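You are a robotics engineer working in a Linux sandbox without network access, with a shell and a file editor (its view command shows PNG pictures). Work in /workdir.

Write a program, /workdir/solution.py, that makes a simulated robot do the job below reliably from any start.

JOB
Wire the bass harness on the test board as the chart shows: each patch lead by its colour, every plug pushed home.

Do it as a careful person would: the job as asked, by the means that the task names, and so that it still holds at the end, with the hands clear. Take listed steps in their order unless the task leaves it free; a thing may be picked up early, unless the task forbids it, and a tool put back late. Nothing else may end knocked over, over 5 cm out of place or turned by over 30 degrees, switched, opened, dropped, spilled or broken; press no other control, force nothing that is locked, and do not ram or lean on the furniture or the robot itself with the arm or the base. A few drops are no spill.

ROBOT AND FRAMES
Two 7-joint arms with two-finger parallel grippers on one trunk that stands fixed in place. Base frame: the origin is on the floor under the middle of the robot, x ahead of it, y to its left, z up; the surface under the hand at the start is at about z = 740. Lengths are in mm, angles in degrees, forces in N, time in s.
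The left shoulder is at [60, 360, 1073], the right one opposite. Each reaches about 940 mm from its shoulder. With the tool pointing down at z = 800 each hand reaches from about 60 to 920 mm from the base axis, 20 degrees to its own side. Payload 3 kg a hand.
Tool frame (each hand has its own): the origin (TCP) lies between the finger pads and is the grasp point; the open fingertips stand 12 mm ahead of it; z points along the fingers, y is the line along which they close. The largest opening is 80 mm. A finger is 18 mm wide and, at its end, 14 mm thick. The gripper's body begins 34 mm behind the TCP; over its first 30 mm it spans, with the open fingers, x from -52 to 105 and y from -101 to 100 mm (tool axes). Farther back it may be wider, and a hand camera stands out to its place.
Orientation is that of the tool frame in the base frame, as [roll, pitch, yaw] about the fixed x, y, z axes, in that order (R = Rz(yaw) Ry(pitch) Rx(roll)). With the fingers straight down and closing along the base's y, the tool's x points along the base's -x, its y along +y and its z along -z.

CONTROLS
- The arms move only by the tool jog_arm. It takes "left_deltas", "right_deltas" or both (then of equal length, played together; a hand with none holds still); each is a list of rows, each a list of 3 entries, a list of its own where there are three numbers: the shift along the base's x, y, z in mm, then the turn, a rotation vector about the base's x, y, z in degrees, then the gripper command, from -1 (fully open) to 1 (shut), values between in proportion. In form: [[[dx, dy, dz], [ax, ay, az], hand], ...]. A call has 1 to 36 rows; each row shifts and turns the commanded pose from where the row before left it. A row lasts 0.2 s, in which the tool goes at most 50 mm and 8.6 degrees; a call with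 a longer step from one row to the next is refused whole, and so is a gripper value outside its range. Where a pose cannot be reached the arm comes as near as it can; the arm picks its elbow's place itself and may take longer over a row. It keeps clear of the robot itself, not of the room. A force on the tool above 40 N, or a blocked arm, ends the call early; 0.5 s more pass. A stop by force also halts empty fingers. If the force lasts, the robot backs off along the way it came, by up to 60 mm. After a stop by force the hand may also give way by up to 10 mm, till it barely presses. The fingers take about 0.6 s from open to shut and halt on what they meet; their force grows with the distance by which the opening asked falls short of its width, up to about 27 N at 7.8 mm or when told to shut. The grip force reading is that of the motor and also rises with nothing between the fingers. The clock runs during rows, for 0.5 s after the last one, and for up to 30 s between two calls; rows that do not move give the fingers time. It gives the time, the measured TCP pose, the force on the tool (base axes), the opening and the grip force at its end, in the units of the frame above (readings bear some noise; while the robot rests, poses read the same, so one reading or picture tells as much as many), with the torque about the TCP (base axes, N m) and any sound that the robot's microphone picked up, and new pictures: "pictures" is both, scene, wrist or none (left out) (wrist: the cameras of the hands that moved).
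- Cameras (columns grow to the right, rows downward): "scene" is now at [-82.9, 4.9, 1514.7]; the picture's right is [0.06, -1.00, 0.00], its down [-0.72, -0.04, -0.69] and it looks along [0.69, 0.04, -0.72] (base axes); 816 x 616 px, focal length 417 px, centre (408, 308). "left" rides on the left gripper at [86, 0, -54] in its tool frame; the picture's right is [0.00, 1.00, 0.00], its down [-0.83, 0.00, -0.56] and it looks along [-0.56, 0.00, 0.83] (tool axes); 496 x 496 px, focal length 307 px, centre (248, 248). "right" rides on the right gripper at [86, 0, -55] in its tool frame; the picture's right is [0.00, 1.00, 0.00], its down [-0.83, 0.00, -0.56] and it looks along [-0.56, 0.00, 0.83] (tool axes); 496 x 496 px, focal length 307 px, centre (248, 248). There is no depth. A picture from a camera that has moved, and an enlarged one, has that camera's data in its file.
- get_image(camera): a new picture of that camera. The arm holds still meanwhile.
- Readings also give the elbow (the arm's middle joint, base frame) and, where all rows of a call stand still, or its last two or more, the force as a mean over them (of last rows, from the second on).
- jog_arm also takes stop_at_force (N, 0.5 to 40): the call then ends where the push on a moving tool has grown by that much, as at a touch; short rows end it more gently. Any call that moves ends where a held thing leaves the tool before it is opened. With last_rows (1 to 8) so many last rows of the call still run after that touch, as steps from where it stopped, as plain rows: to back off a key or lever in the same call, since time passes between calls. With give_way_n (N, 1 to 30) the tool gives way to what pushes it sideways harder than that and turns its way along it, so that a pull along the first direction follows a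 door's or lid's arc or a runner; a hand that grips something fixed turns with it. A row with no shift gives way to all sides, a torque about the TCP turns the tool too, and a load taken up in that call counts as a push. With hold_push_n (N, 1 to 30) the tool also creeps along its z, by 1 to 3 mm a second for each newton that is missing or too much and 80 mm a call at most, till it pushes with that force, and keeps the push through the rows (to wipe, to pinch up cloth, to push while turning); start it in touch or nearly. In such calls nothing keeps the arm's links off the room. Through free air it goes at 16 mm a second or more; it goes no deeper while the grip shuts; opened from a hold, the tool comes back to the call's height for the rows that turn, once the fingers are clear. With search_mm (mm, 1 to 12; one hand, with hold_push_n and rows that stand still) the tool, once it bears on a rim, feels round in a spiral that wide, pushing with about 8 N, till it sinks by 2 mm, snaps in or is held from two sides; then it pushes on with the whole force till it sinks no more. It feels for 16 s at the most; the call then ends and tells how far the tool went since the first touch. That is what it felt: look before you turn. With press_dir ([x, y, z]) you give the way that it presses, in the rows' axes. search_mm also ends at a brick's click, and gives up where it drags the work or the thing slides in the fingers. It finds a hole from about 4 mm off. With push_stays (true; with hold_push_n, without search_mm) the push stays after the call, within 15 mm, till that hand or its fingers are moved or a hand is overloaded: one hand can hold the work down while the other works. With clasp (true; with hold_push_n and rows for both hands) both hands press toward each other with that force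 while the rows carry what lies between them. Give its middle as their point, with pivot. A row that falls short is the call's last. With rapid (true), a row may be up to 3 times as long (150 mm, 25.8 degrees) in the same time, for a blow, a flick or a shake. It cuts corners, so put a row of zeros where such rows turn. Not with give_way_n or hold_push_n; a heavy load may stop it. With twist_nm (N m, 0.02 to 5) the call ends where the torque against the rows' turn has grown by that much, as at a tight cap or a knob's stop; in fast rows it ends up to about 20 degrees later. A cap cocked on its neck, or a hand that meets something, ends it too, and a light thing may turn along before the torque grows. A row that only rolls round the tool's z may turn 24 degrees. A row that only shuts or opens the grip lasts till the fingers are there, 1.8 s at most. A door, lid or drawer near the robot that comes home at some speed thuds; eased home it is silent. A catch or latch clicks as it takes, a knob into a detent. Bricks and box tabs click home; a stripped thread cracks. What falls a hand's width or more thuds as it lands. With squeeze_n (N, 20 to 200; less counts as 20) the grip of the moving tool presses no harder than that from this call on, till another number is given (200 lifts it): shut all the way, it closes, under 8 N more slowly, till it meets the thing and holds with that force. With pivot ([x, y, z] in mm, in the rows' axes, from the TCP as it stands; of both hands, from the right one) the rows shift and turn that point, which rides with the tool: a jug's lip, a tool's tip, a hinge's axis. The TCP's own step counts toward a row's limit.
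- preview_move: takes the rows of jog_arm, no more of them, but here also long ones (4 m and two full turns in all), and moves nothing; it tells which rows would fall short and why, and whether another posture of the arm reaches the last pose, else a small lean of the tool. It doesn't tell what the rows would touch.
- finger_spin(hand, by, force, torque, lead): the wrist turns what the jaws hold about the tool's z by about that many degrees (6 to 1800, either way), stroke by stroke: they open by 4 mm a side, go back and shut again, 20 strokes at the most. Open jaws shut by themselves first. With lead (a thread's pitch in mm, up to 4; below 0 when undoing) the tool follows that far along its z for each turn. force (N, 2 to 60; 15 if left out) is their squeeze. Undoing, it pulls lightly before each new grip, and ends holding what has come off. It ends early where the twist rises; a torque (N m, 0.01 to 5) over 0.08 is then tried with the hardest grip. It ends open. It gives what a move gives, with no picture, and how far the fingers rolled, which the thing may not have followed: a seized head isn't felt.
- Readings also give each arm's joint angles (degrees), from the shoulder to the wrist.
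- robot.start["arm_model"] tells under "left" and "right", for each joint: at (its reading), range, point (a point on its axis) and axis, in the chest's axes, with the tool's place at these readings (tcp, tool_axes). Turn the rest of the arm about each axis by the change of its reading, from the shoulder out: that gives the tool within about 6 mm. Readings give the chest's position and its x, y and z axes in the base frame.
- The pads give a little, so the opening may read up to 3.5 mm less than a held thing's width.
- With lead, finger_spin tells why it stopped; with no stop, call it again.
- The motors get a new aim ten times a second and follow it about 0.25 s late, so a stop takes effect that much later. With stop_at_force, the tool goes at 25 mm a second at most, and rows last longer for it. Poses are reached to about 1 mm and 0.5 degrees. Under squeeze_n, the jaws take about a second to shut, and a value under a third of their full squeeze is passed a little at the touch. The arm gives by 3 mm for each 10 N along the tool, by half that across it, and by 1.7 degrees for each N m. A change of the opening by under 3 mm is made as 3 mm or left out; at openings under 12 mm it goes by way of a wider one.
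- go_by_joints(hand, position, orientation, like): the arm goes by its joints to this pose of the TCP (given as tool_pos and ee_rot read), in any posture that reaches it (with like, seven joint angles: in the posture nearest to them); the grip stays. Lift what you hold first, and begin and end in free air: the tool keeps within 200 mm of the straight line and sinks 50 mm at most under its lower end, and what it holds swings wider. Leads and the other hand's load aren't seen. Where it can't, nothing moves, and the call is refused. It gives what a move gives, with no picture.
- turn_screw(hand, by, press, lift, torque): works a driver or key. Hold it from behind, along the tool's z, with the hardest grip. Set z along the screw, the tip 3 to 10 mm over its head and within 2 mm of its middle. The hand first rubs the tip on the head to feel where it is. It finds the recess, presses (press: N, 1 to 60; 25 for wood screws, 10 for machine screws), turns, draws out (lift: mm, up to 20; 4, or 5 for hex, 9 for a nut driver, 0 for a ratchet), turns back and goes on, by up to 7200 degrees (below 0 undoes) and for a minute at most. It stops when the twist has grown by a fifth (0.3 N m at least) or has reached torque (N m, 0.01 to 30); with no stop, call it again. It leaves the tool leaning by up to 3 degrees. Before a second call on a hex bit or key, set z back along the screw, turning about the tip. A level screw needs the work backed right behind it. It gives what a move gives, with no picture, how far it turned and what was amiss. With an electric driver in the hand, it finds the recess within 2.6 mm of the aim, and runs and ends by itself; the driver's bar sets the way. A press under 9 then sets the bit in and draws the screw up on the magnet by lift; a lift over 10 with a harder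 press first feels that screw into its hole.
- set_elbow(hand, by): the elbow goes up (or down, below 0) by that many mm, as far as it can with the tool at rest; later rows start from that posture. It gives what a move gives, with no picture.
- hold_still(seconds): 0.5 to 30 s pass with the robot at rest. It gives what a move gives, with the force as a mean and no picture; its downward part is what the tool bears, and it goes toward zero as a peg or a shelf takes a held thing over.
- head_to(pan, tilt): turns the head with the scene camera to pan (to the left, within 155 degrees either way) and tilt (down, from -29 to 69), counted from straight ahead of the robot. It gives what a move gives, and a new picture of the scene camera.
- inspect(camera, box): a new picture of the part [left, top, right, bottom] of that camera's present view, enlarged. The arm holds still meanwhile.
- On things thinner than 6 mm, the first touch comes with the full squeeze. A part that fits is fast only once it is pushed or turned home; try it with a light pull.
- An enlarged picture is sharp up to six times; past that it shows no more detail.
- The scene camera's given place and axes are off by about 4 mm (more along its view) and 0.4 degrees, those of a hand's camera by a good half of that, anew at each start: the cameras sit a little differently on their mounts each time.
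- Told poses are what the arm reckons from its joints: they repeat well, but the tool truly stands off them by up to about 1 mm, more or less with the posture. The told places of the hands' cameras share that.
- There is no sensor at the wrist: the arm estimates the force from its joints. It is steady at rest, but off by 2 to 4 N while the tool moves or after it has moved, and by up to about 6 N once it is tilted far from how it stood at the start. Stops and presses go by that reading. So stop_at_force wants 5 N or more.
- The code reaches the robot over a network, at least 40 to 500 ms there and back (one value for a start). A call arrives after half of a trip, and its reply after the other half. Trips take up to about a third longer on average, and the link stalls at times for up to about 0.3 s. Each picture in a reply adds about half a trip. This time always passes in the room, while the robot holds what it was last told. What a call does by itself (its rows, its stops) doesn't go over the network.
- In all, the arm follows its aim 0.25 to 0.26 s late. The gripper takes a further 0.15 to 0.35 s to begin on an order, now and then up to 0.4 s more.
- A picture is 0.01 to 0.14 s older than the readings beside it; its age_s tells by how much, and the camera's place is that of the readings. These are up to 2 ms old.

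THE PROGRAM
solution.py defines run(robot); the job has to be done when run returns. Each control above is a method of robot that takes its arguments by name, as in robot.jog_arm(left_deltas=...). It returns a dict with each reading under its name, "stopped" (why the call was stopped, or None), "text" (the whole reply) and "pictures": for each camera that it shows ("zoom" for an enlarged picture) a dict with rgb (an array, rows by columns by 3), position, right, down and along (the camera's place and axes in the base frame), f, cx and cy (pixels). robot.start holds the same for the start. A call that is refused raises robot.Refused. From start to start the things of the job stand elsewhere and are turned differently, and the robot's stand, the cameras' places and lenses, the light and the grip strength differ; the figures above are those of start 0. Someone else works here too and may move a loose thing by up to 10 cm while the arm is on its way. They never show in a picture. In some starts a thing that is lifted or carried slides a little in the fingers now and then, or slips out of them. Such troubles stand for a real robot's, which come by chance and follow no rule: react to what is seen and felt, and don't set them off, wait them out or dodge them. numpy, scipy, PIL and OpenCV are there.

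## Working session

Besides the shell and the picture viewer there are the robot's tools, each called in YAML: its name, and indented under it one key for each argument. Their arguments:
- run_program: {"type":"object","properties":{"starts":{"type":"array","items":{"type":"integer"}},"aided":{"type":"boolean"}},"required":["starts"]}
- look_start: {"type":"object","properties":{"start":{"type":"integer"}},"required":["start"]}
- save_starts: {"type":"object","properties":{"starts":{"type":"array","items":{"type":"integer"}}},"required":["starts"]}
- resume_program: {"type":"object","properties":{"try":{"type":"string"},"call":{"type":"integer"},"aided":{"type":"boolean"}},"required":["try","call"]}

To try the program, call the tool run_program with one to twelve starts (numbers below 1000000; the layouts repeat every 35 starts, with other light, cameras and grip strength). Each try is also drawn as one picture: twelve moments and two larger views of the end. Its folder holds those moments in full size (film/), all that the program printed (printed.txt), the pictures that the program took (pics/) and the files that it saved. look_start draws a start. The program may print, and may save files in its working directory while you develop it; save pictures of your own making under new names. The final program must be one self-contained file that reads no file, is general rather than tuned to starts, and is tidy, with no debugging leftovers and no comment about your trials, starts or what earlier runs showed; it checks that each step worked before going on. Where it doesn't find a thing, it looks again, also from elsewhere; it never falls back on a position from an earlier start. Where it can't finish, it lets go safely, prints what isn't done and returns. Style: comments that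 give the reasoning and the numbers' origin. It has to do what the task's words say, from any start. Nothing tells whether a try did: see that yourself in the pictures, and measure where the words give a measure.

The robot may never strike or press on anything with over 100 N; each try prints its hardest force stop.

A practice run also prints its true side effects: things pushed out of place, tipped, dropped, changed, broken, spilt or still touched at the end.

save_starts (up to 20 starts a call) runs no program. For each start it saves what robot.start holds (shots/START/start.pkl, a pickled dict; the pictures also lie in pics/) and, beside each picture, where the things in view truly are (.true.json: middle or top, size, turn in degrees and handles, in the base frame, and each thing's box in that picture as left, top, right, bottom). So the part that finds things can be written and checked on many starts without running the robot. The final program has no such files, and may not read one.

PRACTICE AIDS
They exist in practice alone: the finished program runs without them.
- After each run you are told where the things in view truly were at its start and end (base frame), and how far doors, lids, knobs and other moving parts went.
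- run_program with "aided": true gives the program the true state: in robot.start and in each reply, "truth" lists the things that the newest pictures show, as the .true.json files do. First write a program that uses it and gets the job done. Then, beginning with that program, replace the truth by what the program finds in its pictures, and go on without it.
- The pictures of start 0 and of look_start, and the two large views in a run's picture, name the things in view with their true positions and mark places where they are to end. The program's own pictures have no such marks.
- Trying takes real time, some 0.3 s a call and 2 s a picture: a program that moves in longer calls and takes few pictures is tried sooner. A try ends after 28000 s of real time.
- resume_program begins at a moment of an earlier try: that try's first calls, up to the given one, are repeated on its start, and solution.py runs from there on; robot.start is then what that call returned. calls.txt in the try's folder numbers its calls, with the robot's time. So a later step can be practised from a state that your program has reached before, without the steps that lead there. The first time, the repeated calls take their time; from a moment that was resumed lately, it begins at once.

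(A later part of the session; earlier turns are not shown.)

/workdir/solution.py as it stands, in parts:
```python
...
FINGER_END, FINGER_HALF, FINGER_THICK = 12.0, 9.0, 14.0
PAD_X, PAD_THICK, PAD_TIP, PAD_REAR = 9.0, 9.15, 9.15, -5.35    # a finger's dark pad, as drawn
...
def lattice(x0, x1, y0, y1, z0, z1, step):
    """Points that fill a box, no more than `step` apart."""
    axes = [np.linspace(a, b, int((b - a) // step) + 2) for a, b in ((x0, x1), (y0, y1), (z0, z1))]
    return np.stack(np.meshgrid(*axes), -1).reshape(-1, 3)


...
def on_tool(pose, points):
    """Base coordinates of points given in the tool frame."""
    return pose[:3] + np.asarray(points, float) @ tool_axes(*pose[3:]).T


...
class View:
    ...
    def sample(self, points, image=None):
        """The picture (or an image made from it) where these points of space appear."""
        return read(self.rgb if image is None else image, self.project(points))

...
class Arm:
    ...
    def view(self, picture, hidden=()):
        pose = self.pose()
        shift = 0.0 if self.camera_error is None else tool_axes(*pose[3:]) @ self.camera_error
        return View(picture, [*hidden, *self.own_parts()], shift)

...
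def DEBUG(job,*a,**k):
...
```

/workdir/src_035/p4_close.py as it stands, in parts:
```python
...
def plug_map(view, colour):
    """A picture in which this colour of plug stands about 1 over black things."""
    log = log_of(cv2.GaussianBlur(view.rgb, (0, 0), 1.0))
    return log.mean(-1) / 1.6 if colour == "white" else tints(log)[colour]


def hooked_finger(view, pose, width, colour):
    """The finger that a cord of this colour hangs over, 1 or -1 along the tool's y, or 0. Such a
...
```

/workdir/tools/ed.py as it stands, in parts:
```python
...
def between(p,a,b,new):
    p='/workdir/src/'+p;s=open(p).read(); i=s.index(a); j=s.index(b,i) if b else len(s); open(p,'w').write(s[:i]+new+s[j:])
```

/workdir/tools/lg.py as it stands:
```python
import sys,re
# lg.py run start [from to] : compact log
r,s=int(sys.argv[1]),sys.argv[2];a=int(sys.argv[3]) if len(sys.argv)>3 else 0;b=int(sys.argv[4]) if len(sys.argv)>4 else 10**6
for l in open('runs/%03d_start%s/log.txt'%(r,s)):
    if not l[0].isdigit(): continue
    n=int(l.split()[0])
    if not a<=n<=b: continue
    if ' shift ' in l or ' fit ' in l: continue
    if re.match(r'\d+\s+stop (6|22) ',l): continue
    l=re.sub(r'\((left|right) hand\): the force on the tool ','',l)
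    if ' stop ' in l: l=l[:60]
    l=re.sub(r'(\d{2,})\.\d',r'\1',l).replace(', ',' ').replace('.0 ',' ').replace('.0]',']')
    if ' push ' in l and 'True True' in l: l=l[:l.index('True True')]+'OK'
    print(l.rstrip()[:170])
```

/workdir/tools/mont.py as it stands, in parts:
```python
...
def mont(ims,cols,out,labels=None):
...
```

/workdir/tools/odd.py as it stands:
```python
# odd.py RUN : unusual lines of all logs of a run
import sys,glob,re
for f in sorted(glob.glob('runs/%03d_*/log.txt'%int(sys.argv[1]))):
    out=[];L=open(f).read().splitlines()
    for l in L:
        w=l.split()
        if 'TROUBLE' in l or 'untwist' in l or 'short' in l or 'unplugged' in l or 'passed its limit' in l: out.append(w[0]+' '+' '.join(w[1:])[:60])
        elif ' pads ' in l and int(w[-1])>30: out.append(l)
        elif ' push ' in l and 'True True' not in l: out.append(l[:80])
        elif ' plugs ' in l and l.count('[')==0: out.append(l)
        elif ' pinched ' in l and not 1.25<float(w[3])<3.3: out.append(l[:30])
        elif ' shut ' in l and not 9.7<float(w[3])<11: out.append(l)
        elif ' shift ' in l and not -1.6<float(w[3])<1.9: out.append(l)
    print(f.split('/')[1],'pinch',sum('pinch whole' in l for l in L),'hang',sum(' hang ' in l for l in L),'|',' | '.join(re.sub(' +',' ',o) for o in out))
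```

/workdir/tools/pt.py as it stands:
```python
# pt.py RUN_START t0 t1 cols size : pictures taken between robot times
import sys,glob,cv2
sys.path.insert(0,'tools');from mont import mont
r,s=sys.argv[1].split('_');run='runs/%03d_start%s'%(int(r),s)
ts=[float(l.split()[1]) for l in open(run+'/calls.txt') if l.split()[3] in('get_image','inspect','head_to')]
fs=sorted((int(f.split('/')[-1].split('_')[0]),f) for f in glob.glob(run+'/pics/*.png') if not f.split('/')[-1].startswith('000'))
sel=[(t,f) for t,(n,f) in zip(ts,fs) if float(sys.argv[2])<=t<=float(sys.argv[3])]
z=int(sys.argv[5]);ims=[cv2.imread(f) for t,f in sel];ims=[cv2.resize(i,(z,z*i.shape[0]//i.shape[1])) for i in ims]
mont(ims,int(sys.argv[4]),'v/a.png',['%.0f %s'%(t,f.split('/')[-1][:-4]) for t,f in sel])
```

View /workdir/v/a.png

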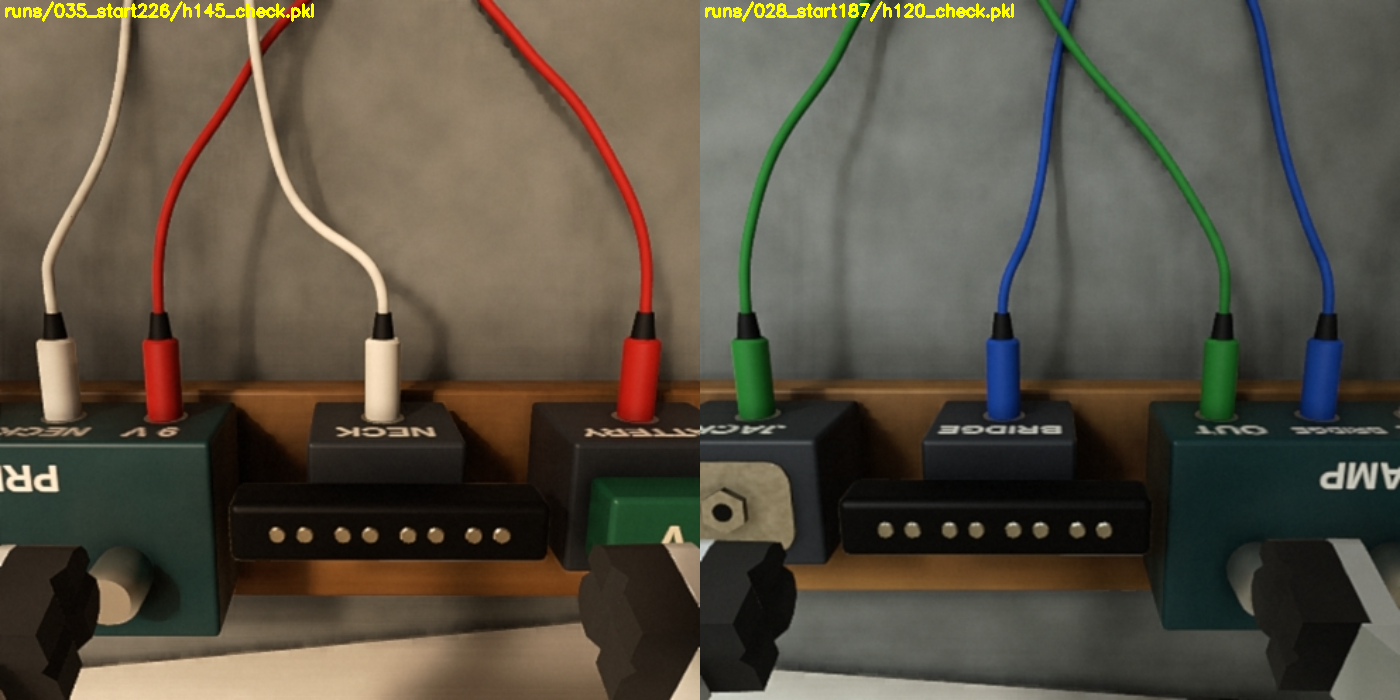

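```bash
cd /workdir && sed -i "s/int(w\[-1\])>30/max(map(int,re.findall(r'-?\\\\d+',l)[1:]))>30/; 1i import re" tools/odd.py && python3 tools/odd.py 35 | cut -c1-460; python3 tools/lg.py 35 177 | grep -B6 -A12 TROUBLE | cut -c1-170; python3 tools/lg.py 28 182 | grep -B7 -A3 TROUBLE | cut -c1-170
```

```text
035_start175 pinch 2 hang 3 | 
035_start176 pinch 4 hang 1 | 86 t521 push 4 True False [-11.8, -0.0, 0.2, -0.1, -0.2, 0.0] [-1.5, -0.3, -0.8] | 102 t598 push 5 True False [-11.1, -0.5, 0.1, 0.1, -0.7, -0.3] [-2.1, 0.1, 0.1]
035_start177 pinch 3 hang 2 | 7 stop None 5 1 (left hand): the force on the tool passed its  | 68 t375 TROUBLE the fingers came down on something | 70 shift blue 5.8 -43 | 71 shift blue -9.0 0
035_start184 pinch 2 hang 2 | 
035_start195 pinch 3 hang 2 | 
035_start207 pinch 4 hang 0 | 69 t437 push 4 True False [-1.3, 0.2, -0.6, -0.3, -0.2, -0.0] [2.3, -0.8, -1.5]
035_start208 pinch 4 hang 1 | 58 t332 pinched 1.2 [0.2, 0.4,
035_start222 pinch 4 hang 2 | 32 pads [51, 5] | 73 t409 TROUBLE the blue plug sits badly in the fingers | 75 shift blue 5.8 -46 | 76 shift blue -9.2 -3
035_start226 pinch 2 hang 4 | 35 t193 shut 1.9 | 51 t295 unplugged 1 10.0 True | 57 t334 push 1 True False [-12.1, -0.5, 0.3, 0.1, -0.5, 0.5] [-1.9, -0.5, 0.7] | 61 t346 push 1 True False [-12.4, -0.2, 0.1, 0.1, -0.1, 0.0] [-2.0, -0.8, 1.5] | 69 t394 unplugged 1 10.0 True
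035_start229 pinch 4 hang 0 | 
035_start244 pinch 3 hang 1 | 
035_start264 pinch 4 hang 1 | 72 t389 shut 2.4
61 t322 hang -70 0 left 0
62    resync [630 -152 1165 0.1 15 0] [-0.5 0.4 -3.3 0.2 0.2 -0.2] [-1.9 -0.8 -2] [40 36 7.7 56 -15 76 48]
63 t366 plugs blue [-123 -54 0 11] [-92 1.8 -10 11]
64 t366 grip 4 right 0 15 23 0 25 197 False
65    ring [0.3 0.5 0.7] 0.800000011920929
66 t371 hover 100
68 t375 TROUBLE the fingers came down on something
69 t381 check [4 6]
72 t383 plugs blue [-123 -54 0 11] [-92 1.7 -10 11]
73 t383 grip 4 right 0 15 17 0 25 197 False
74 t386 hover 97
76 t392 shut 10
78 t396 held [0.9 -0.3 -8.6] -6.2 10
80 t406 push 4 OK
81 t414 plugs blue [-95 -97 -32 11]
82 t414 grip 6 right 0 15 23 0 25 153 False
83    ring [-0.1 0.2 1] 0.8999999761581421
84 t420 hover 92
86 t426 shut 10
77 t435 pinch whole left [430 98 752 -61 0 0] 22 164 False
79 t447 pinched 2.7 [0.3 -0.5 0.8 0.1 0 -0.2]
80    pads 6
81 t481 plugs blue [-105 -21 8 11] [-104 -76 18 11]
82 t481 grip 4 right 0 15 23 0 25 257 False
83    ring [-0.2 0.7 0] 0.800000011920929
84 t486 hover 102
86 t490 TROUBLE the fingers came down on something
87 t496 check [4 6]
90 t498 plugs blue [-104 -76 18 11] [-105 -21 8 11]
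91 t498 grip 4 right 0 15 17 0 25 257 False
```

```bash
cd /workdir && sed -n 4,10p runs/035_start177/log.txt | cut -c1-220; grep -h -B1 -A1 "stop None" runs/02[6-8]*/log.txt | cut -c1-170 | head -40; sed -n 29,35p runs/035_start222/log.txt | cut -c1-150; python3 tools/pt.py 35_222 185 235 5 300
```

```text
4 t40 lead red 2 171 163.2 True {'white': (np.float64(0.0), np.float64(0.0)), 'blue': (np.fl True
5 t40 pinch whole left [568.9, 318.7, 752.0, -88.3, 0.0, 0.0] 22.0 163.2 False
6    stop 6 17 15 (left hand): the force on the tool changed by as much as  was asked; the commanded pose now lies on the row's line, as
7    stop None 5 1 (left hand): the force on the tool passed its limit at 40  N (the readings are from after the stop); the commanded pose
8 t55 pinched 2.4 [-0.4, 0.4, 0.4, 0.0, -0.0, 0.1]
9    pads [2, 4]
10 t83 plugs red [-107.0, 170.2, 2.0, 11.4] [-107.0, 104.3, 0.0, 11.4]
12 t100 hover 121
13    stop None 5 1 (right hand): the force on the tool passed its limit at 40  N (the readings are from after the stop); the commanded pos
14 t108 shut 10.1
29 t174 pinch whole right [493.0, -424.5, 752.0, -85.1, 0.0, 0.0] 22.0 168.2 False
30    stop 6 16 13 (right hand): the force on the tool changed by as much as  was asked; the commanded pose now lies on the row's line, a
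31 t188 pinched 2.6 [0.5, -0.1, 0.3, -0.0, -0.2, -0.2]
32    pads [51, 5]
33    pads [20, 10]
34 t225 plugs white [-98.7, -25.6, -14.0, 10.7] [-103.5, -87.8, -8.0, 10.6]
35 t225 grip 1 right 0 15.0 23.0 0 25.7 191.2 False
```

View /workdir/v/a.png

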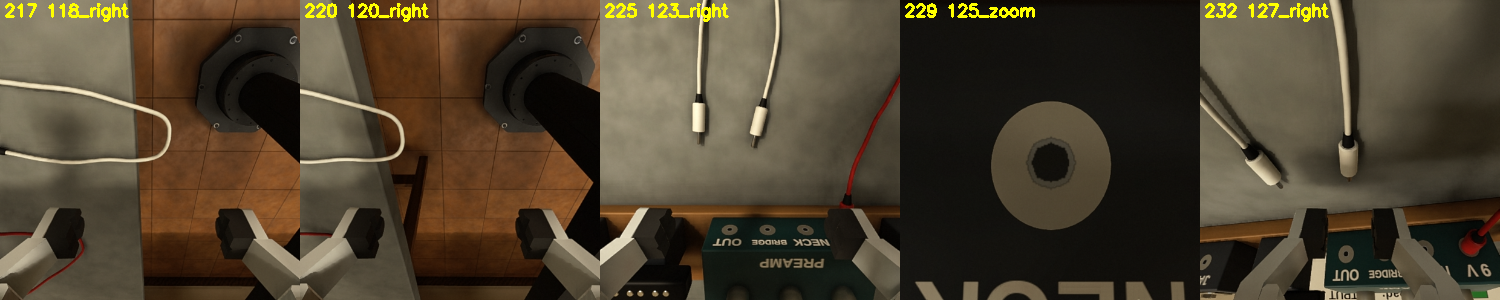

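```bash
cd /workdir && cat > /tmp/e1.py <<'EOF'
import sys; sys.path.insert(0,'tools')
from ed import *
between('p4_close.py','def hooked_finger','def barrel_shift','''def hooked_finger(view, pose, width, colour):
    """The finger that a cord of this colour hangs over, 1 or -1 along the tool's y, or 0. Such a
    cord passes before the pad's rear edge; a white one shows only before the black pad itself."""
    patch = ((1.5, PAD_THICK - 1.2, PAD_REAR + 1, PAD_TIP - 1.5) if colour == "white"
             else (1, FINGER_THICK - 1, PAD_REAR - 4, PAD_REAR + 4))
    points = lattice(PAD_X, PAD_X, *patch, 1) + [0, width / 2, 0]
    shown = view.sample(on_tool(pose, [points, points * [1, -1, 1]]), plug_map(view, colour))
    excess = np.percentile(shown, 96, axis=1) - np.percentile(shown, 30, axis=1)
    DEBUG(None, "pads", (100 * excess).astype(int))
    return (1, -1)[excess.argmax()] if excess.max() > 0.6 else 0    # a cord gives 1, glare half that


''')
EOF
python3 /tmp/e1.py; tools/build.sh solution.py final; python3 tools/lint.py solution.py; awk 'length>110' solution.py; grep -n -i -E "debug|trial|\bstart [0-9]|run [0-9]|layout|open\(|pickle|truth" solution.py; wc -l solution.py; sed -n 250,535p solution.py
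```

```text
unused globals []
unused defs ['__init__', '__init__', '__init__', '__init__']
unused attrs set()
unknown attrs set()
1680 solution.py

# ==== Finding the board and the chart ===========================================================

def find_board(view):
    """The board by its row of eight bright rings with dark holes, or None."""
    grid = level_grid(400, 1000, -500, 450, TABLE + SOCKET_UP)      # as far as the hands reach
    grey = log_of(view.sample(grid).mean(-1))
    radius = np.hypot(*np.mgrid[-12:13, -12:13])

    def mean_over(mask):
        return cv2.filter2D(grey, -1, (mask / mask.sum()).astype(np.float32))

    # The radii follow from RING_R and the hole's 2 mm, less a millimetre of blur each way.
    ring = mean_over((radius > 3.5) & (radius < 6.3))
    rings = np.minimum(ring - mean_over((radius > 8.5) & (radius < 11)),
                       2 * (ring - mean_over(radius < 1.5)))
    rings = np.clip(cv2.dilate(rings, disc(3)), 0, 0.6) / 0.6 * view.sees(grid)
    best, board = 0.7, None                     # at least this share of the rings must show
    for yaw in np.arange(-20, 20.1, 0.4):
        steps = np.rint(np.outer(SOCKET_V, heading(yaw + 90)[:2])).astype(int)
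        score = np.mean([np.roll(rings, -step, (0, 1)) for step in steps], 0)
        score = cv2.GaussianBlur(score.astype(np.float32), (0, 0), 1)
        if score.max() > best:
            best = score.max()
            board = Frame(*grid[np.unravel_index(score.argmax(), score.shape)][:2], yaw)
    return board


def find_chart(view, board, guess=None):
    """The chart by the upper and side edges of its white face, or None. The blue channel sets
    it off best from the beige wall."""
    blue = log_of(cv2.GaussianBlur(view.rgb[..., 2], (0, 0), 0.8))
    half, along = CHART_WIDE / 2, np.linspace(0.03, 0.97, 14)
    side = CHART_HIGH * (0.25 + 0.75 * along)   # the board may hide the lowest quarter

    def rim(inset):
        return np.vstack([chart_point(Frame(0, 0, 0), a, b) for a, b in (
            (CHART_WIDE * along - half, CHART_HIGH - inset), (inset - half, side), (half - inset, side))])

    def edges(places, yaw, inset):
        # Beyond a line of print comes paper again, beyond the edge none.
        inner, *outer = (view.sample(places + rim(d) @ Frame(0, 0, yaw).axes(), blue)
                         for d in (inset, -inset, -inset - 10, -inset - 18))
        return np.clip(inner - np.max(outer, 0), -0.3, 0.3).mean(1) / 0.3

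    def search(xs, ys, yaws, insets):
        best, found = 0.0, None
        places = np.stack(np.meshgrid(xs, ys, [0.0]), -1).reshape(-1, 1, 3)
        for yaw in yaws:
            score = np.mean([edges(places, yaw, inset) for inset in insets], 0)
            if score.max() > best:
                best, found = score.max(), Frame(*places[score.argmax(), 0, :2], yaw)
        return found, best

    if guess is None:
        # It stands somewhere behind the board, and roughly faces the robot.
        guess, _ = search(board.x + np.arange(60, 330, 6), board.y + np.arange(-330, 330, 6),
                          board.yaw + np.arange(-24, 25, 3), [7.0])
    score = 0.0
    for step in (2.0, 0.7):
        if guess is not None:
            near = np.arange(-6, 7) * step
            guess, score = search(guess.x + near, guess.y + near, guess.yaw + near / 3, [1.5, 3.0, 5.0])
    return guess if score > 0.5 else None


def read_chart(view, chart):
    """The two sockets of each colour, or None. The diagram shows the sockets in their order on
    the board, each with a dot from which a wire of the lead's colour runs down."""
    paper = np.median(log_of(view.sample(chart_point(chart, np.linspace(-190, 190, 40), 45.0))), 0)
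    wiring = {colour: [] for colour in COLOURS}
    for socket, x in enumerate(TERMINAL_X):
        strip = chart_point(chart, x + np.arange(-12, 12.1, 0.5)[:, None], TERMINAL_Y - np.arange(0.0, 18))
        strength = {colour: np.median(tint, 1).max()
                    for colour, tint in tints(log_of(view.sample(strip)) - paper).items()}
        colour = max(strength, key=strength.get)
        wiring[colour if strength[colour] > 0.35 else "white"].append(socket)
    return wiring if all(len(pair) == 2 for pair in wiring.values()) else None


# ==== Finding the leads =========================================================================

@dataclass
class Plug:
    place: np.ndarray                           # middle of the barrel
    yaw: float                                  # where the pin points
    score: float = 0.0
    aloft: bool = False                         # it is propped up, so `place` is only where it appears

    def at(self, ahead):
        """Points of its axis, so far ahead of the barrel's middle."""
        return self.place + np.multiply.outer(ahead, heading(self.yaw))


@dataclass
class Lead:
    """What is seen of a lead. The way along the cord is counted from the nearer of its plugs."""
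    plugs: list = field(default_factory=list)
    cord: np.ndarray = field(default_factory=lambda: np.zeros((0, 3)))      # points of its middle line
    run: np.ndarray = field(default_factory=lambda: np.zeros(0))            # the way to each of them
    gaps: np.ndarray = field(default_factory=lambda: np.zeros((0, 3)))      # x, y, way of covered points

    def course(self, k):
        """The cord's direction at its point k, toward the nearer plug."""
        near = np.linalg.norm(self.cord - self.cord[k], axis=1) < 10
        offsets = self.cord[near] - self.cord[near].mean(0)
        line = np.linalg.svd(offsets)[2][0]
        return -line if (offsets @ line) @ self.run[near] > 0 else line

    def points(self):
        """Points along all of the lead."""
        return np.vstack([self.cord] + [plug.at(np.arange(-24.0, 29, 2)) for plug in self.plugs])

    def open_loop(self):
        """Whether the legs lie well apart, so that a pinch takes one alone. A loop that stands
        on edge would be creased by it."""
        legs = [self.cord[abs(self.run - run) < 4, :2] for run in (100, 130)]
        apart = all(len(leg) and np.linalg.norm(np.ptp(leg, axis=0)) > 22 for leg in legs)
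        return len(self.plugs) == 2 and apart

    def burden(self, other):
        """How likely another lead is to come along if this one is lifted: it slides off near the
        plugs, but not near the middle. Mere touching counts less than lying on top."""
        tree = spatial.cKDTree(np.vstack([other.points()[:, :2], [[1e4, 1e4]]]))
        covered = self.gaps[tree.query(self.gaps[:, :2])[0] < 2, 2]
        touched = self.run[tree.query(self.cord[:, :2])[0] < 5]
        return max(covered.max(initial=0), 0.3 * touched.max(initial=0))


class TopView:
    """A picture laid out on a level plane at 1 mm a pixel, with a map for each colour that is
    near 1 on that lead and near 0 elsewhere."""

    def __init__(self, view, box, z=TABLE + 4, blocks=()):
        self.view = view
        self.grid = level_grid(*box, z)
        self.valid = view.sees(self.grid)
        log = cv2.GaussianBlur(log_of(view.sample(self.grid)), (0, 0), 0.7)
        if self.valid.any():
            log -= np.median(log[self.valid], 0)        # most of it is the grey table
        self.light = log.mean(-1)
        self.maps = {colour: self.narrow(tint, 0.0) for colour, tint in tints(log).items()}
        # White stands out in all three channels from the table near by, which may lie in shade.
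        pale = log.min(-1)
        as_bytes = np.clip(np.where(self.valid, pale, 0) * 100 + 160, 0, 255).astype(np.uint8)
        nearby = (cv2.medianBlur(as_bytes, 41).astype(np.float32) - 160) / 100
        self.maps["white"] = self.narrow(pale, nearby) / 0.4
        # The blocks on the board have white print and a green battery.
        for colour, alike in (("white", blocks), ("green", blocks[:1])):
            self.maps[colour] *= view.sample(self.grid, view.uncovered(alike)) > 0.99

    def narrow(self, image, floor):
        """Keeps what rises over the floor and is narrower than 19 mm: plugs and cords, but not
        furniture or patches of light."""
        broad = cv2.morphologyEx(np.where(self.valid, image, np.float32(9)), cv2.MORPH_OPEN, disc(19))
        return np.where(self.valid, np.maximum(image - np.maximum(broad, floor), 0), 0)

    def value(self, image, points):
        """A map's value where these points of space appear in it."""
        camera, sight = self.view.place, np.asarray(points, float) - self.view.place
        on_plane = camera + sight * (self.grid[0, 0, 2] - camera[2]) / np.minimum(sight[..., 2:], -1e-3)
        return read(image, (on_plane - self.grid[0, 0])[..., 1::-1])

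    def holds(self, points):
        """Whether all these points lie well inside the plane's part that was laid out."""
        return ((points > self.grid[8, 8]) & (points < self.grid[-9, -9]))[:, :2].all()

    def others(self, colour):
        return np.maximum.reduce([self.maps[other] for other in COLOURS if other != colour])

    def plugs(self, colour, most=2):
        """The likeliest plugs: a filled barrel with bare flanks and a black boot behind it."""
        image = self.maps[colour]
        solid = cv2.GaussianBlur(cv2.morphologyEx(image, cv2.MORPH_OPEN, disc(7)), (0, 0), 2)
        peaks = np.argwhere((solid >= cv2.dilate(solid, disc(11))) & (solid > 0.2))
        peaks = sorted(map(tuple, peaks), key=lambda peak: -solid[peak])[:14]
        found = []
        for peak in peaks:
            level = float(solid[peak])
            plug = Plug(self.grid[peak], 0.0)
            for shifts, yaws in ((np.arange(-12, 13, 2.0), np.arange(-180, 180, 10.0)),
                                 (np.arange(-2, 2.1, 0.5), np.arange(-8, 9, 2.0))):
                plug = self.best_plug(image, level, plug.place, shifts, plug.yaw + yaws)
            plug.score *= min(1.0, 0.5 + level)
            found.append(plug)
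        plugs, axis = [], np.array([-9.0, 0, 9])
        for plug in sorted(found, key=lambda plug: -plug.score):
            apart = all(distance(plug.at(axis), other.at(axis)) > 8 for other in plugs)
            # A barrel and its boot score up to 1.15; a bare stretch of cord stays well under 0.8.
            if plug.score > 0.8 and apart and self.holds(plug.at(np.array([-21.0, 0, 12]))):
                plugs.append(plug)
        return plugs[:most]

    def best_plug(self, image, level, place, shifts, yaws):
        """The best fit near a place, for a plug that stands at `level` in this map. The spots
        that are tried follow from the sizes of the barrel, the boot and the pin."""
        ahead, aside = heading(yaws)[:, None, None, None], heading(yaws + 90)[:, None, None, None]
        place = np.array([*place[:2], self.grid[0, 0, 2]])
        places = place + shifts[:, None, None] * ahead + shifts[:, None] / 3 * aside

        def patch(image, along, across):
            along, across = (a.reshape(-1, 1) for a in np.meshgrid(along, across))
            return self.value(image, places[..., None, :] + (along * ahead + across * aside)[:, :, None])

        def filled(along, across):
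            return np.clip(patch(image, along, across) / level, 0, 1).mean(-1)

        barrel = np.arange(-12, 13, 3.0)
        table = np.maximum(patch(self.light, (16, 19, 22), (-9, 9)).mean(-1),
                           patch(self.light, (-16, -19, -22), (-9, 9)).mean(-1))
        boot = np.clip(table - patch(self.light, (-17, -18.5, -20), (-1, 1)).mean(-1), 0, 0.8) / 0.8
        score = (0.7 * filled(barrel, (-4, -2, 0, 2, 4))    # the barrel itself
                 - 0.5 * filled(barrel, (-8.5, 8.5))        # no colour beside it
                 - 0.2 * filled((17, 19), (-3, 0, 3))       # nor at the pin
                 + 0.3 * boot + 0.15 * filled((-27, -30, -33), (0,)))   # the boot, and then the cord
        k = np.unravel_index(score.argmax(), score.shape)
        return Plug(places[k], float(wrap(yaws[k[0]])), float(score[k]))

    def cord_points(self, colour, plugs):
        """Points 2 mm apart on the ridges of a colour's map, outside the plugs."""
        image = cv2.GaussianBlur(self.maps[colour], (0, 0), 0.8)
        level = np.mean([self.value(image, plug.place) for plug in plugs]) if plugs else 1.0
        points = self.grid[(image > max(0.16, 0.27 * level)) & (image > 0.8 * cv2.dilate(image, disc(5)))]
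        for plug in plugs:
            points = points[spatial.distance.cdist(points, plug.at(np.arange(-12.0, 27, 2))).min(1) > 9]
        if len(points) == 0:
            return points
        tree = spatial.cKDTree(points)
        points = np.array([points[near].mean(0) for near in tree.query_ball_point(points, 2.9)])
        return points[np.unique(np.rint(points / 2), axis=0, return_index=True)[1]]

    def lead(self, colour, more=()):
        """A lead's plugs and the cord that hangs together with them. With `more` top views from
        other places, the cord's height is measured; without, it is taken to lie on the table."""
        plugs = self.plugs(colour)
        points = self.cord_points(colour, plugs)
        if not plugs or len(points) < 3:
            return Lead(plugs)
        flat = np.vstack([plug.at(-BARREL_HALF - BOOT) for plug in plugs] + [points])
        links = link_cord(flat, len(plugs))
        cord = self.raise_cord(colour, flat, links, more) if more else flat
        for plug, boot in zip(plugs, cord):
            plug.aloft = boot[2] > TABLE + 20   # these heights are good to some 6 mm
        run, gaps = np.zeros(len(cord)), []
        for point, before in links:
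            run[point] = run[before] + np.linalg.norm(cord[point] - cord[before])
            jump = np.linalg.norm(flat[point] - flat[before])
            if jump > 4.5:                      # a point is missing
                between = np.linspace(cord[point], cord[before], int(jump))[1:-1]
                gaps += [[*each[:2], run[point]] for each in between]
        keep = (run > 0) & (run < CORD_LONG)
        return Lead(plugs, cord[keep], run[keep], np.reshape(gaps, (-1, 3)))

    def raise_cord(self, colour, points, links, more):
        """Slides each point along its line of sight to where the other views show the cord too,
        without sudden steps between linked points (dynamic programming, from the far ends in)."""
        heights = CORD_R + np.arange(0.0, 150, 2)
        camera = self.view.place
        sight = points - camera
        tries = camera + sight[:, None] * ((TABLE + heights - camera[2]) / sight[:, 2:])[..., None]
        own = np.maximum(self.value(self.maps[colour], points), 0.2)[:, None]
        shown = [np.minimum(top.value(top.maps[colour], tries) / own, 1.2) for top in more]
        match = np.mean([np.where(top.view.sees(tries), each, 0.4) for top, each in zip(more, shown)], 0)
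        cost = 0.001 * heights - match          # in doubt, the lower
        step = 0.03 * abs(heights - heights[:, None]) + 0.003 * (heights - heights[:, None]) ** 2
        for point, before in links[::-1]:
            cost[before] += (cost[point] + step).min(1)
        best = cost.argmin(1)
        for point, before in links:
            best[point] = (cost[point] + step[best[before]]).argmin()
        return tries[np.arange(len(points)), best]


def link_cord(points, ends):
    """Walks along the points from the first few, the plugs' boots, and lists each point that it
    gets to with the one before it. It may jump 20 mm, which takes it under a plug or cord that
    lies across, but jumps cost extra, so it doesn't cut across the loop."""
    a, b = spatial.cKDTree(points).query_pairs(20, output_type="ndarray").T
    step = np.linalg.norm(points[a] - points[b], axis=1)
    cost = step + 0.3 * np.maximum(step - 4, 0) ** 2 + 1e-3
    paid, before, _ = csgraph.dijkstra(csr_matrix((cost, (a, b)), shape=(len(points),) * 2), directed=False,
                                       indices=range(ends), return_predecessors=True, min_only=True)
    return [(point, before[point]) for point in np.argsort(paid) if before[point] >= 0]


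# ==== Close measurements with a hand camera =====================================================
```

```bash
cd /workdir && python3 -m py_compile solution.py && md5sum solution.py && cp solution.py final_036.py
```

```text
d37267d696ac1ea0f0665d21216c70ec  solution.py
```

run_program:
  starts: [1000,1001,1002,1003,1004,1005,1006,1007,1008,1009,1010,1011]

```text
start 1000: the program ran to its end; ended at 645 s after 307 calls; force stops 0; side effects: none; picture: runs/036_start1000/film.png
truly, at the start (base frame, mm): red patch lead middle [463.0, 418.0, 743.0]; red plug middle [572.0, 431.0, 746.0], turned -90.0 degrees; red plug middle [557.0, 399.0, 746.0], turned -86.0 degrees; white patch lead middle [631.0, -364.0, 743.0]; white plug middle [718.0, -303.0, 746.0], turned -65.0 degrees; white plug middle [734.0, -337.0, 746.0], turned -65.0 degrees; blue patch lead middle [424.0, 376.0, 744.0]; blue plug middle [522.0, 350.0, 746.0], turned -119.0 degrees; blue plug middle [514.0, 311.0, 746.0], turned -118.0 degrees; green patch lead middle [550.0, -357.0, 744.0]; green plug middle [656.0, -358.0, 746.0], turned -102.0 degrees; green plug middle [648.0, -396.0, 746.0], turned -101.0 degrees; wiring chart middle [830.0, -24.0, 873.0], turned -92.0 degrees
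truly, at the end (base frame, mm): red patch lead middle [488.0, 171.0, 761.0]; red plug middle [579.0, 253.0, 780.0], turned -90.0 degrees; red plug middle [579.0, 89.0, 780.0], turned -90.0 degrees; white patch lead middle [481.0, 108.0, 770.0]; white plug middle [581.0, 53.0, 780.0], turned 90.0 degrees; white plug middle [581.0, 165.0, 780.0], turned 90.0 degrees; blue patch lead middle [483.0, -31.0, 762.0]; blue plug middle [581.0, 17.0, 780.0], turned -90.0 degrees; blue plug middle [581.0, -95.0, 780.0], turned -90.0 degrees; green patch lead middle [502.0, -99.0, 764.0]; green plug middle [581.0, -183.0, 780.0], turned -90.0 degrees; green plug middle [581.0, -19.0, 780.0], turned -90.0 degrees
All eight plugs are home.

start 1001: the program ran to its end; ended at 586 s after 268 calls; force stops 0; side effects: none; picture: runs/036_start1001/film.png
truly, at the start (base frame, mm): red patch lead middle [512.0, 384.0, 743.0]; red plug middle [615.0, 397.0, 746.0], turned -93.0 degrees; red plug middle [613.0, 359.0, 746.0], turned -93.0 degrees; white patch lead middle [670.0, -399.0, 743.0]; white plug middle [747.0, -327.0, 746.0], turned -58.0 degrees; white plug middle [768.0, -359.0, 746.0], turned -58.0 degrees; blue patch lead middle [555.0, 321.0, 743.0]; blue plug middle [661.0, 315.0, 746.0], turned -104.0 degrees; blue plug middle [652.0, 278.0, 746.0], turned -104.0 degrees; green patch lead middle [586.0, -496.0, 743.0]; green plug middle [690.0, -473.0, 746.0], turned -88.0 degrees; green plug middle [691.0, -511.0, 746.0], turned -87.0 degrees; wiring chart middle [811.0, 14.0, 873.0], turned -85.0 degrees
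truly, at the end (base frame, mm): red patch lead middle [486.0, 72.0, 769.0]; red plug middle [579.0, -11.0, 780.0], turned 90.0 degrees; red plug middle [579.0, 153.0, 780.0], turned 90.0 degrees; white patch lead middle [480.0, 9.0, 772.0]; white plug middle [581.0, -47.0, 780.0], turned 90.0 degrees; white plug middle [581.0, 65.0, 780.0], turned 90.0 degrees; blue patch lead middle [481.0, -139.0, 767.0]; blue plug middle [582.0, -195.0, 780.0], turned 90.0 degrees; blue plug middle [581.0, -83.0, 780.0], turned 90.0 degrees; green patch lead middle [486.0, -201.0, 769.0]; green plug middle [582.0, -283.0, 780.0], turned 90.0 degrees; green plug middle [581.0, -119.0, 780.0], turned 90.0 degrees
All eight plugs are home.

start 1002: the program ran to its end; ended at 610 s after 299 calls; force stops 0; side effects: none; picture: runs/036_start1002/film.png
truly, at the start (base frame, mm): red patch lead middle [658.0, 421.0, 743.0]; red plug middle [759.0, 445.0, 746.0], turned -87.0 degrees; red plug middle [760.0, 407.0, 746.0], turned -87.0 degrees; white patch lead middle [523.0, -275.0, 743.0]; white plug middle [619.0, -320.0, 746.0], turned -125.0 degrees; white plug middle [597.0, -351.0, 746.0], turned -125.0 degrees; blue patch lead middle [692.0, 290.0, 743.0]; blue plug middle [797.0, 300.0, 746.0], turned -95.0 degrees; blue plug middle [794.0, 262.0, 746.0], turned -95.0 degrees; green patch lead middle [702.0, -333.0, 743.0]; green plug middle [809.0, -345.0, 746.0], turned -123.0 degrees; green plug middle [789.0, -377.0, 746.0], turned -123.0 degrees; wiring chart middle [861.0, -91.0, 873.0], turned -89.0 degrees
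truly, at the end (base frame, mm): red patch lead middle [540.0, 120.0, 757.0]; white patch lead middle [533.0, 59.0, 760.0]; white plug middle [631.0, 3.0, 780.0], turned -91.0 degrees; blue patch lead middle [532.0, -89.0, 761.0]; blue plug middle [631.0, -33.0, 780.0], turned -90.0 degrees; blue plug middle [631.0, -145.0, 780.0], turned -90.0 degrees; green patch lead middle [538.0, -159.0, 763.0]; green plug middle [631.0, -69.0, 780.0], turned -90.0 degrees; green plug middle [631.0, -233.0, 780.0], turned -90.0 degrees
All eight plugs are home.

start 1003: the program ran to its end; ended at 598 s after 291 calls; force stops 1, the hardest at 40 N; side effects: none; picture: runs/036_start1003/film.png
truly, at the start (base frame, mm): red patch lead middle [741.0, 377.0, 743.0]; red plug middle [833.0, 424.0, 746.0], turned -73.0 degrees; red plug middle [844.0, 388.0, 746.0], turned -73.0 degrees; white patch lead middle [748.0, -362.0, 743.0]; white plug middle [847.0, -326.0, 746.0], turned -80.0 degrees; white plug middle [854.0, -363.0, 746.0], turned -80.0 degrees; blue patch lead middle [754.0, 274.0, 743.0]; blue plug middle [856.0, 267.0, 746.0], turned -96.0 degrees; blue plug middle [852.0, 229.0, 746.0], turned -96.0 degrees; green patch lead middle [779.0, -494.0, 743.0]; green plug middle [854.0, -419.0, 746.0], turned -55.0 degrees; green plug middle [876.0, -450.0, 746.0], turned -55.0 degrees; wiring chart middle [902.0, -22.0, 873.0], turned -86.0 degrees
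truly, at the end (base frame, mm): red patch lead middle [587.0, 121.0, 764.0]; red plug middle [679.0, 203.0, 780.0], turned -90.0 degrees; red plug middle [679.0, 39.0, 780.0], turned -90.0 degrees; white patch lead middle [581.0, 59.0, 766.0]; white plug middle [681.0, 3.0, 780.0], turned 90.0 degrees; white plug middle [681.0, 115.0, 780.0], turned 90.0 degrees; blue patch lead middle [583.0, -102.0, 769.0]; blue plug middle [682.0, -145.0, 780.0], turned 90.0 degrees; blue plug middle [681.0, -33.0, 780.0], turned 90.0 degrees; green patch lead middle [585.0, -152.0, 772.0]; green plug middle [682.0, -233.0, 780.0], turned 90.0 degrees; green plug middle [681.0, -69.0, 780.0], turned 90.0 degrees
All eight plugs are home.

start 1004: the program ran to its end; ended at 661 s after 260 calls; force stops 0; side effects: none; picture: runs/036_start1004/film.png
truly, at the start (base frame, mm): red patch lead middle [664.0, 325.0, 743.0]; red plug middle [767.0, 337.0, 746.0], turned -94.0 degrees; red plug middle [765.0, 299.0, 746.0], turned -94.0 degrees; white patch lead middle [583.0, -404.0, 743.0]; white plug middle [668.0, -340.0, 746.0], turned -63.0 degrees; white plug middle [685.0, -374.0, 746.0], turned -63.0 degrees; blue patch lead middle [769.0, 263.0, 743.0]; blue plug middle [874.0, 238.0, 746.0], turned -119.0 degrees; blue plug middle [856.0, 205.0, 746.0], turned -119.0 degrees; green patch lead middle [781.0, -486.0, 743.0]; green plug middle [886.0, -501.0, 746.0], turned -109.0 degrees; green plug middle [874.0, -537.0, 746.0], turned -109.0 degrees
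truly, at the end (base frame, mm): red patch lead middle [636.0, 21.0, 767.0]; white patch lead middle [631.0, -41.0, 768.0]; white plug middle [731.0, -97.0, 780.0], turned 90.0 degrees; blue patch lead middle [632.0, -184.0, 763.0]; blue plug middle [731.0, -245.0, 780.0], turned 90.0 degrees; blue plug middle [731.0, -133.0, 780.0], turned 90.0 degrees; green patch lead middle [636.0, -251.0, 766.0]; green plug middle [731.0, -169.0, 780.0], turned -90.0 degrees; green plug middle [731.0, -333.0, 780.0], turned -90.0 degrees
All eight plugs are home.

start 1005: the program ran to its end; ended at 643 s after 277 calls; force stops 0; side effects: none; picture: runs/036_start1005/film.png
truly, at the start (base frame, mm): red patch lead middle [740.0, 357.0, 743.0]; red plug middle [840.0, 363.0, 746.0], turned -90.0 degrees; red plug middle [841.0, 325.0, 746.0], turned -90.0 degrees; white patch lead middle [797.0, -325.0, 743.0]; white plug middle [870.0, -248.0, 746.0], turned -54.0 degrees; white plug middle [892.0, -279.0, 746.0], turned -54.0 degrees; blue patch lead middle [577.0, 291.0, 743.0]; blue plug middle [671.0, 340.0, 746.0], turned -73.0 degrees; blue plug middle [682.0, 303.0, 746.0], turned -73.0 degrees; green patch lead middle [634.0, -417.0, 743.0]; green plug middle [739.0, -431.0, 746.0], turned -108.0 degrees; green plug middle [728.0, -467.0, 746.0], turned -108.0 degrees
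truly, at the end (base frame, mm): red patch lead middle [588.0, 127.0, 763.0]; red plug middle [679.0, 203.0, 780.0], turned -90.0 degrees; red plug middle [679.0, 39.0, 780.0], turned -90.0 degrees; white patch lead middle [581.0, 59.0, 766.0]; white plug middle [681.0, 3.0, 780.0], turned 90.0 degrees; white plug middle [681.0, 115.0, 780.0], turned 90.0 degrees; blue patch lead middle [582.0, -88.0, 761.0]; blue plug middle [681.0, -33.0, 780.0], turned -90.0 degrees; blue plug middle [682.0, -145.0, 780.0], turned -90.0 degrees; green patch lead middle [587.0, -151.0, 764.0]; green plug middle [681.0, -69.0, 780.0], turned -90.0 degrees; green plug middle [682.0, -233.0, 780.0], turned -90.0 degrees
All eight plugs are home.

start 1006: the program ran to its end; ended at 696 s after 299 calls; force stops 0; side effects: none; picture: runs/036_start1006/film.png
truly, at the start (base frame, mm): red patch lead middle [789.0, 432.0, 744.0]; red plug middle [893.0, 423.0, 746.0], turned -110.0 degrees; red plug middle [880.0, 387.0, 746.0], turned -109.0 degrees; white patch lead middle [788.0, -310.0, 743.0]; white plug middle [873.0, -247.0, 746.0], turned -65.0 degrees; white plug middle [890.0, -282.0, 746.0], turned -64.0 degrees; blue patch lead middle [691.0, 408.0, 743.0]; blue plug middle [796.0, 418.0, 746.0], turned -95.0 degrees; blue plug middle [793.0, 380.0, 746.0], turned -95.0 degrees; green patch lead middle [774.0, -301.0, 745.0]; green plug middle [864.0, -354.0, 746.0], turned -129.0 degrees; green plug middle [844.0, -380.0, 746.0], turned -133.0 degrees; wiring chart middle [884.0, 50.0, 873.0], turned -91.0 degrees
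truly, at the end (base frame, mm): red patch lead middle [587.0, 174.0, 763.0]; red plug middle [679.0, 89.0, 780.0], turned 90.0 degrees; white patch lead middle [581.0, 109.0, 767.0]; white plug middle [681.0, 53.0, 780.0], turned 90.0 degrees; blue patch lead middle [583.0, -33.0, 762.0]; blue plug middle [681.0, 17.0, 780.0], turned -90.0 degrees; blue plug middle [682.0, -95.0, 780.0], turned -90.0 degrees; green patch lead middle [606.0, -94.0, 761.0]; green plug middle [682.0, -183.0, 780.0], turned -90.0 degrees; green plug middle [681.0, -19.0, 780.0], turned -90.0 degrees
All eight plugs are home.

start 1007: the program ran to its end; ended at 603 s after 278 calls; force stops 0; side effects: none; picture: runs/036_start1007/film.png
truly, at the start (base frame, mm): red patch lead middle [731.0, 258.0, 743.0]; red plug middle [833.0, 245.0, 746.0], turned -108.0 degrees; red plug middle [821.0, 208.0, 746.0], turned -108.0 degrees; white patch lead middle [602.0, -391.0, 743.0]; white plug middle [705.0, -415.0, 746.0], turned -114.0 degrees; white plug middle [690.0, -450.0, 746.0], turned -114.0 degrees; blue patch lead middle [615.0, 273.0, 743.0]; blue plug middle [721.0, 262.0, 746.0], turned -106.0 degrees; blue plug middle [710.0, 225.0, 746.0], turned -106.0 degrees; green patch lead middle [521.0, -510.0, 743.0]; green plug middle [625.0, -489.0, 746.0], turned -89.0 degrees; green plug middle [625.0, -527.0, 746.0], turned -89.0 degrees
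truly, at the end (base frame, mm): red patch lead middle [539.0, 21.0, 760.0]; red plug middle [629.0, 103.0, 780.0], turned -90.0 degrees; red plug middle [629.0, -61.0, 780.0], turned -90.0 degrees; white patch lead middle [532.0, -42.0, 761.0]; white plug middle [631.0, 15.0, 780.0], turned -90.0 degrees; white plug middle [631.0, -97.0, 780.0], turned -90.0 degrees; blue patch lead middle [532.0, -189.0, 763.0]; blue plug middle [632.0, -245.0, 780.0], turned 90.0 degrees; blue plug middle [631.0, -133.0, 780.0], turned 90.0 degrees; green patch lead middle [537.0, -250.0, 765.0]; green plug middle [631.0, -169.0, 780.0], turned -90.0 degrees; green plug middle [632.0, -333.0, 780.0], turned -90.0 degrees
All eight plugs are home.

start 1008: the program ran to its end; ended at 631 s after 296 calls; force stops 1, the hardest at 40 N; side effects: none; picture: runs/036_start1008/film.png
truly, at the start (base frame, mm): red patch lead middle [437.0, 329.0, 743.0]; red plug middle [532.0, 370.0, 746.0], turned -78.0 degrees; red plug middle [540.0, 333.0, 746.0], turned -78.0 degrees; white patch lead middle [432.0, -415.0, 743.0]; white plug middle [522.0, -359.0, 746.0], turned -69.0 degrees; white plug middle [536.0, -394.0, 746.0], turned -68.0 degrees; blue patch lead middle [435.0, 221.0, 743.0]; blue plug middle [541.0, 214.0, 746.0], turned -104.0 degrees; blue plug middle [532.0, 177.0, 746.0], turned -104.0 degrees; green patch lead middle [582.0, -479.0, 743.0]; green plug middle [668.0, -417.0, 746.0], turned -65.0 degrees; green plug middle [684.0, -452.0, 746.0], turned -65.0 degrees; wiring chart middle [802.0, -18.0, 873.0], turned -85.0 degrees
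truly, at the end (base frame, mm): red patch lead middle [488.0, 72.0, 761.0]; red plug middle [579.0, 153.0, 780.0], turned -90.0 degrees; red plug middle [579.0, -11.0, 780.0], turned -90.0 degrees; white patch lead middle [483.0, 14.0, 762.0]; white plug middle [581.0, 65.0, 780.0], turned -90.0 degrees; white plug middle [582.0, -47.0, 780.0], turned -90.0 degrees; blue patch lead middle [482.0, -139.0, 764.0]; blue plug middle [582.0, -195.0, 780.0], turned 90.0 degrees; blue plug middle [582.0, -83.0, 780.0], turned 90.0 degrees; green patch lead middle [486.0, -202.0, 770.0]; green plug middle [582.0, -283.0, 780.0], turned 90.0 degrees; green plug middle [582.0, -119.0, 780.0], turned 90.0 degrees
Trying again: the right arm met with a force.
All eight plugs are home.

start 1009: the program ran to its end; ended at 697 s after 290 calls; force stops 0; side effects: none; picture: runs/036_start1009/film.png
truly, at the start (base frame, mm): red patch lead middle [699.0, 395.0, 747.0]; red plug middle [783.0, 454.0, 746.0], turned -65.0 degrees; red plug middle [799.0, 420.0, 746.0], turned -65.0 degrees; white patch lead middle [809.0, -195.0, 745.0]; white plug middle [886.0, -144.0, 746.0], turned -111.0 degrees; white plug middle [872.0, -180.0, 746.0], turned -111.0 degrees; blue patch lead middle [622.0, 386.0, 743.0]; blue plug middle [727.0, 371.0, 746.0], turned -109.0 degrees; blue plug middle [715.0, 335.0, 746.0], turned -109.0 degrees; green patch lead middle [737.0, -266.0, 743.0]; green plug middle [845.0, -273.0, 746.0], turned -109.0 degrees; green plug middle [832.0, -309.0, 746.0], turned -109.0 degrees
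truly, at the end (base frame, mm): red patch lead middle [588.0, 173.0, 759.0]; red plug middle [679.0, 89.0, 780.0], turned 90.0 degrees; red plug middle [679.0, 253.0, 780.0], turned 90.0 degrees; white patch lead middle [645.0, 71.0, 774.0]; white plug middle [681.0, 165.0, 780.0], turned -90.0 degrees; white plug middle [681.0, 53.0, 780.0], turned -90.0 degrees; blue patch lead middle [582.0, -37.0, 764.0]; blue plug middle [682.0, -95.0, 780.0], turned 90.0 degrees; blue plug middle [681.0, 17.0, 780.0], turned 90.0 degrees; green patch lead middle [588.0, -103.0, 761.0]; green plug middle [681.0, -19.0, 780.0], turned -90.0 degrees; green plug middle [682.0, -183.0, 780.0], turned -90.0 degrees
All eight plugs are home.

start 1010: the program ran to its end; ended at 581 s after 278 calls; force stops 0; side effects: none; picture: runs/036_start1010/film.png
truly, at the start (base frame, mm): red patch lead middle [585.0, 379.0, 743.0]; red plug middle [686.0, 401.0, 746.0], turned -88.0 degrees; red plug middle [687.0, 363.0, 746.0], turned -88.0 degrees; white patch lead middle [609.0, -321.0, 743.0]; white plug middle [715.0, -321.0, 746.0], turned -100.0 degrees; white plug middle [708.0, -358.0, 746.0], turned -100.0 degrees; blue patch lead middle [772.0, 303.0, 743.0]; blue plug middle [877.0, 312.0, 746.0], turned -95.0 degrees; blue plug middle [874.0, 275.0, 746.0], turned -95.0 degrees; green patch lead middle [771.0, -362.0, 743.0]; green plug middle [873.0, -346.0, 746.0], turned -124.0 degrees; green plug middle [852.0, -378.0, 746.0], turned -124.0 degrees
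truly, at the end (base frame, mm): red patch lead middle [638.0, 119.0, 763.0]; red plug middle [729.0, 39.0, 780.0], turned 90.0 degrees; red plug middle [729.0, 203.0, 780.0], turned 90.0 degrees; white patch lead middle [634.0, 63.0, 761.0]; white plug middle [731.0, 115.0, 780.0], turned -90.0 degrees; white plug middle [731.0, 3.0, 780.0], turned -90.0 degrees; blue patch lead middle [632.0, -90.0, 763.0]; blue plug middle [731.0, -145.0, 780.0], turned 90.0 degrees; blue plug middle [731.0, -33.0, 780.0], turned 90.0 degrees; green patch lead middle [640.0, -163.0, 765.0]; green plug middle [731.0, -69.0, 780.0], turned -90.0 degrees; green plug middle [731.0, -233.0, 780.0], turned -90.0 degrees
All eight plugs are home.

start 1011: the program ran to its end; ended at 717 s after 272 calls; force stops 0; side effects: none; picture: runs/036_start1011/film.png
truly, at the start (base frame, mm): red patch lead middle [776.0, 356.0, 743.0]; red plug middle [879.0, 353.0, 746.0], turned -102.0 degrees; red plug middle [871.0, 316.0, 746.0], turned -102.0 degrees; white patch lead middle [765.0, -290.0, 743.0]; white plug middle [860.0, -244.0, 746.0], turned -75.0 degrees; white plug middle [871.0, -281.0, 746.0], turned -75.0 degrees; blue patch lead middle [678.0, 430.0, 743.0]; blue plug middle [779.0, 399.0, 746.0], turned -117.0 degrees; blue plug middle [762.0, 365.0, 746.0], turned -117.0 degrees; green patch lead middle [781.0, -385.0, 743.0]; green plug middle [869.0, -326.0, 746.0], turned -67.0 degrees; green plug middle [884.0, -360.0, 746.0], turned -66.0 degrees
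truly, at the end (base frame, mm): red patch lead middle [587.0, 171.0, 763.0]; red plug middle [679.0, 253.0, 780.0], turned -90.0 degrees; red plug middle [679.0, 89.0, 780.0], turned -90.0 degrees; white patch lead middle [581.0, 109.0, 767.0]; white plug middle [681.0, 53.0, 780.0], turned 90.0 degrees; white plug middle [681.0, 165.0, 780.0], turned 90.0 degrees; blue patch lead middle [581.0, -38.0, 767.0]; blue plug middle [681.0, -95.0, 780.0], turned 90.0 degrees; blue plug middle [681.0, 17.0, 780.0], turned 90.0 degrees; green patch lead middle [586.0, -101.0, 771.0]; green plug middle [682.0, -183.0, 780.0], turned 90.0 degrees; green plug middle [681.0, -19.0, 780.0], turned 90.0 degrees
All eight plugs are home.
```

```bash
cd /workdir; cat > tools/ends.py <<'EOF'
# ends.py RUN start... : the two last zooms (socket checks) of each start
import sys,glob,cv2
sys.path.insert(0,'tools');from mont import mont
ims=[];n=[]
for s in sys.argv[2:]:
    fs=sorted(glob.glob('runs/%03d_start%s/pics/*_zoom.png'%(int(sys.argv[1]),s)),key=lambda f:int(f.split('/')[-1].split('_')[0]))[-2:]
    for f in fs[::-1]:
        i=cv2.resize(cv2.imread(f),(370,370));ims.append(i[110:290]);n.append(s)
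mont(ims,4,'v/a.png',n)
EOF
python3 tools/ends.py 36 1000 1001 1002 1003 1004 1005 1006 1007 1008 1009 1010 1011; ls runs/036_start1008; cat runs/036_start1008/printed.txt; grep -n -i -E "stop|force" runs/036_start1008/calls.txt | head
```

```text
calls.txt
film
film.png
pics
printed.txt
solution.py
Trying again: the right arm met with a force.
All eight plugs are home.
```

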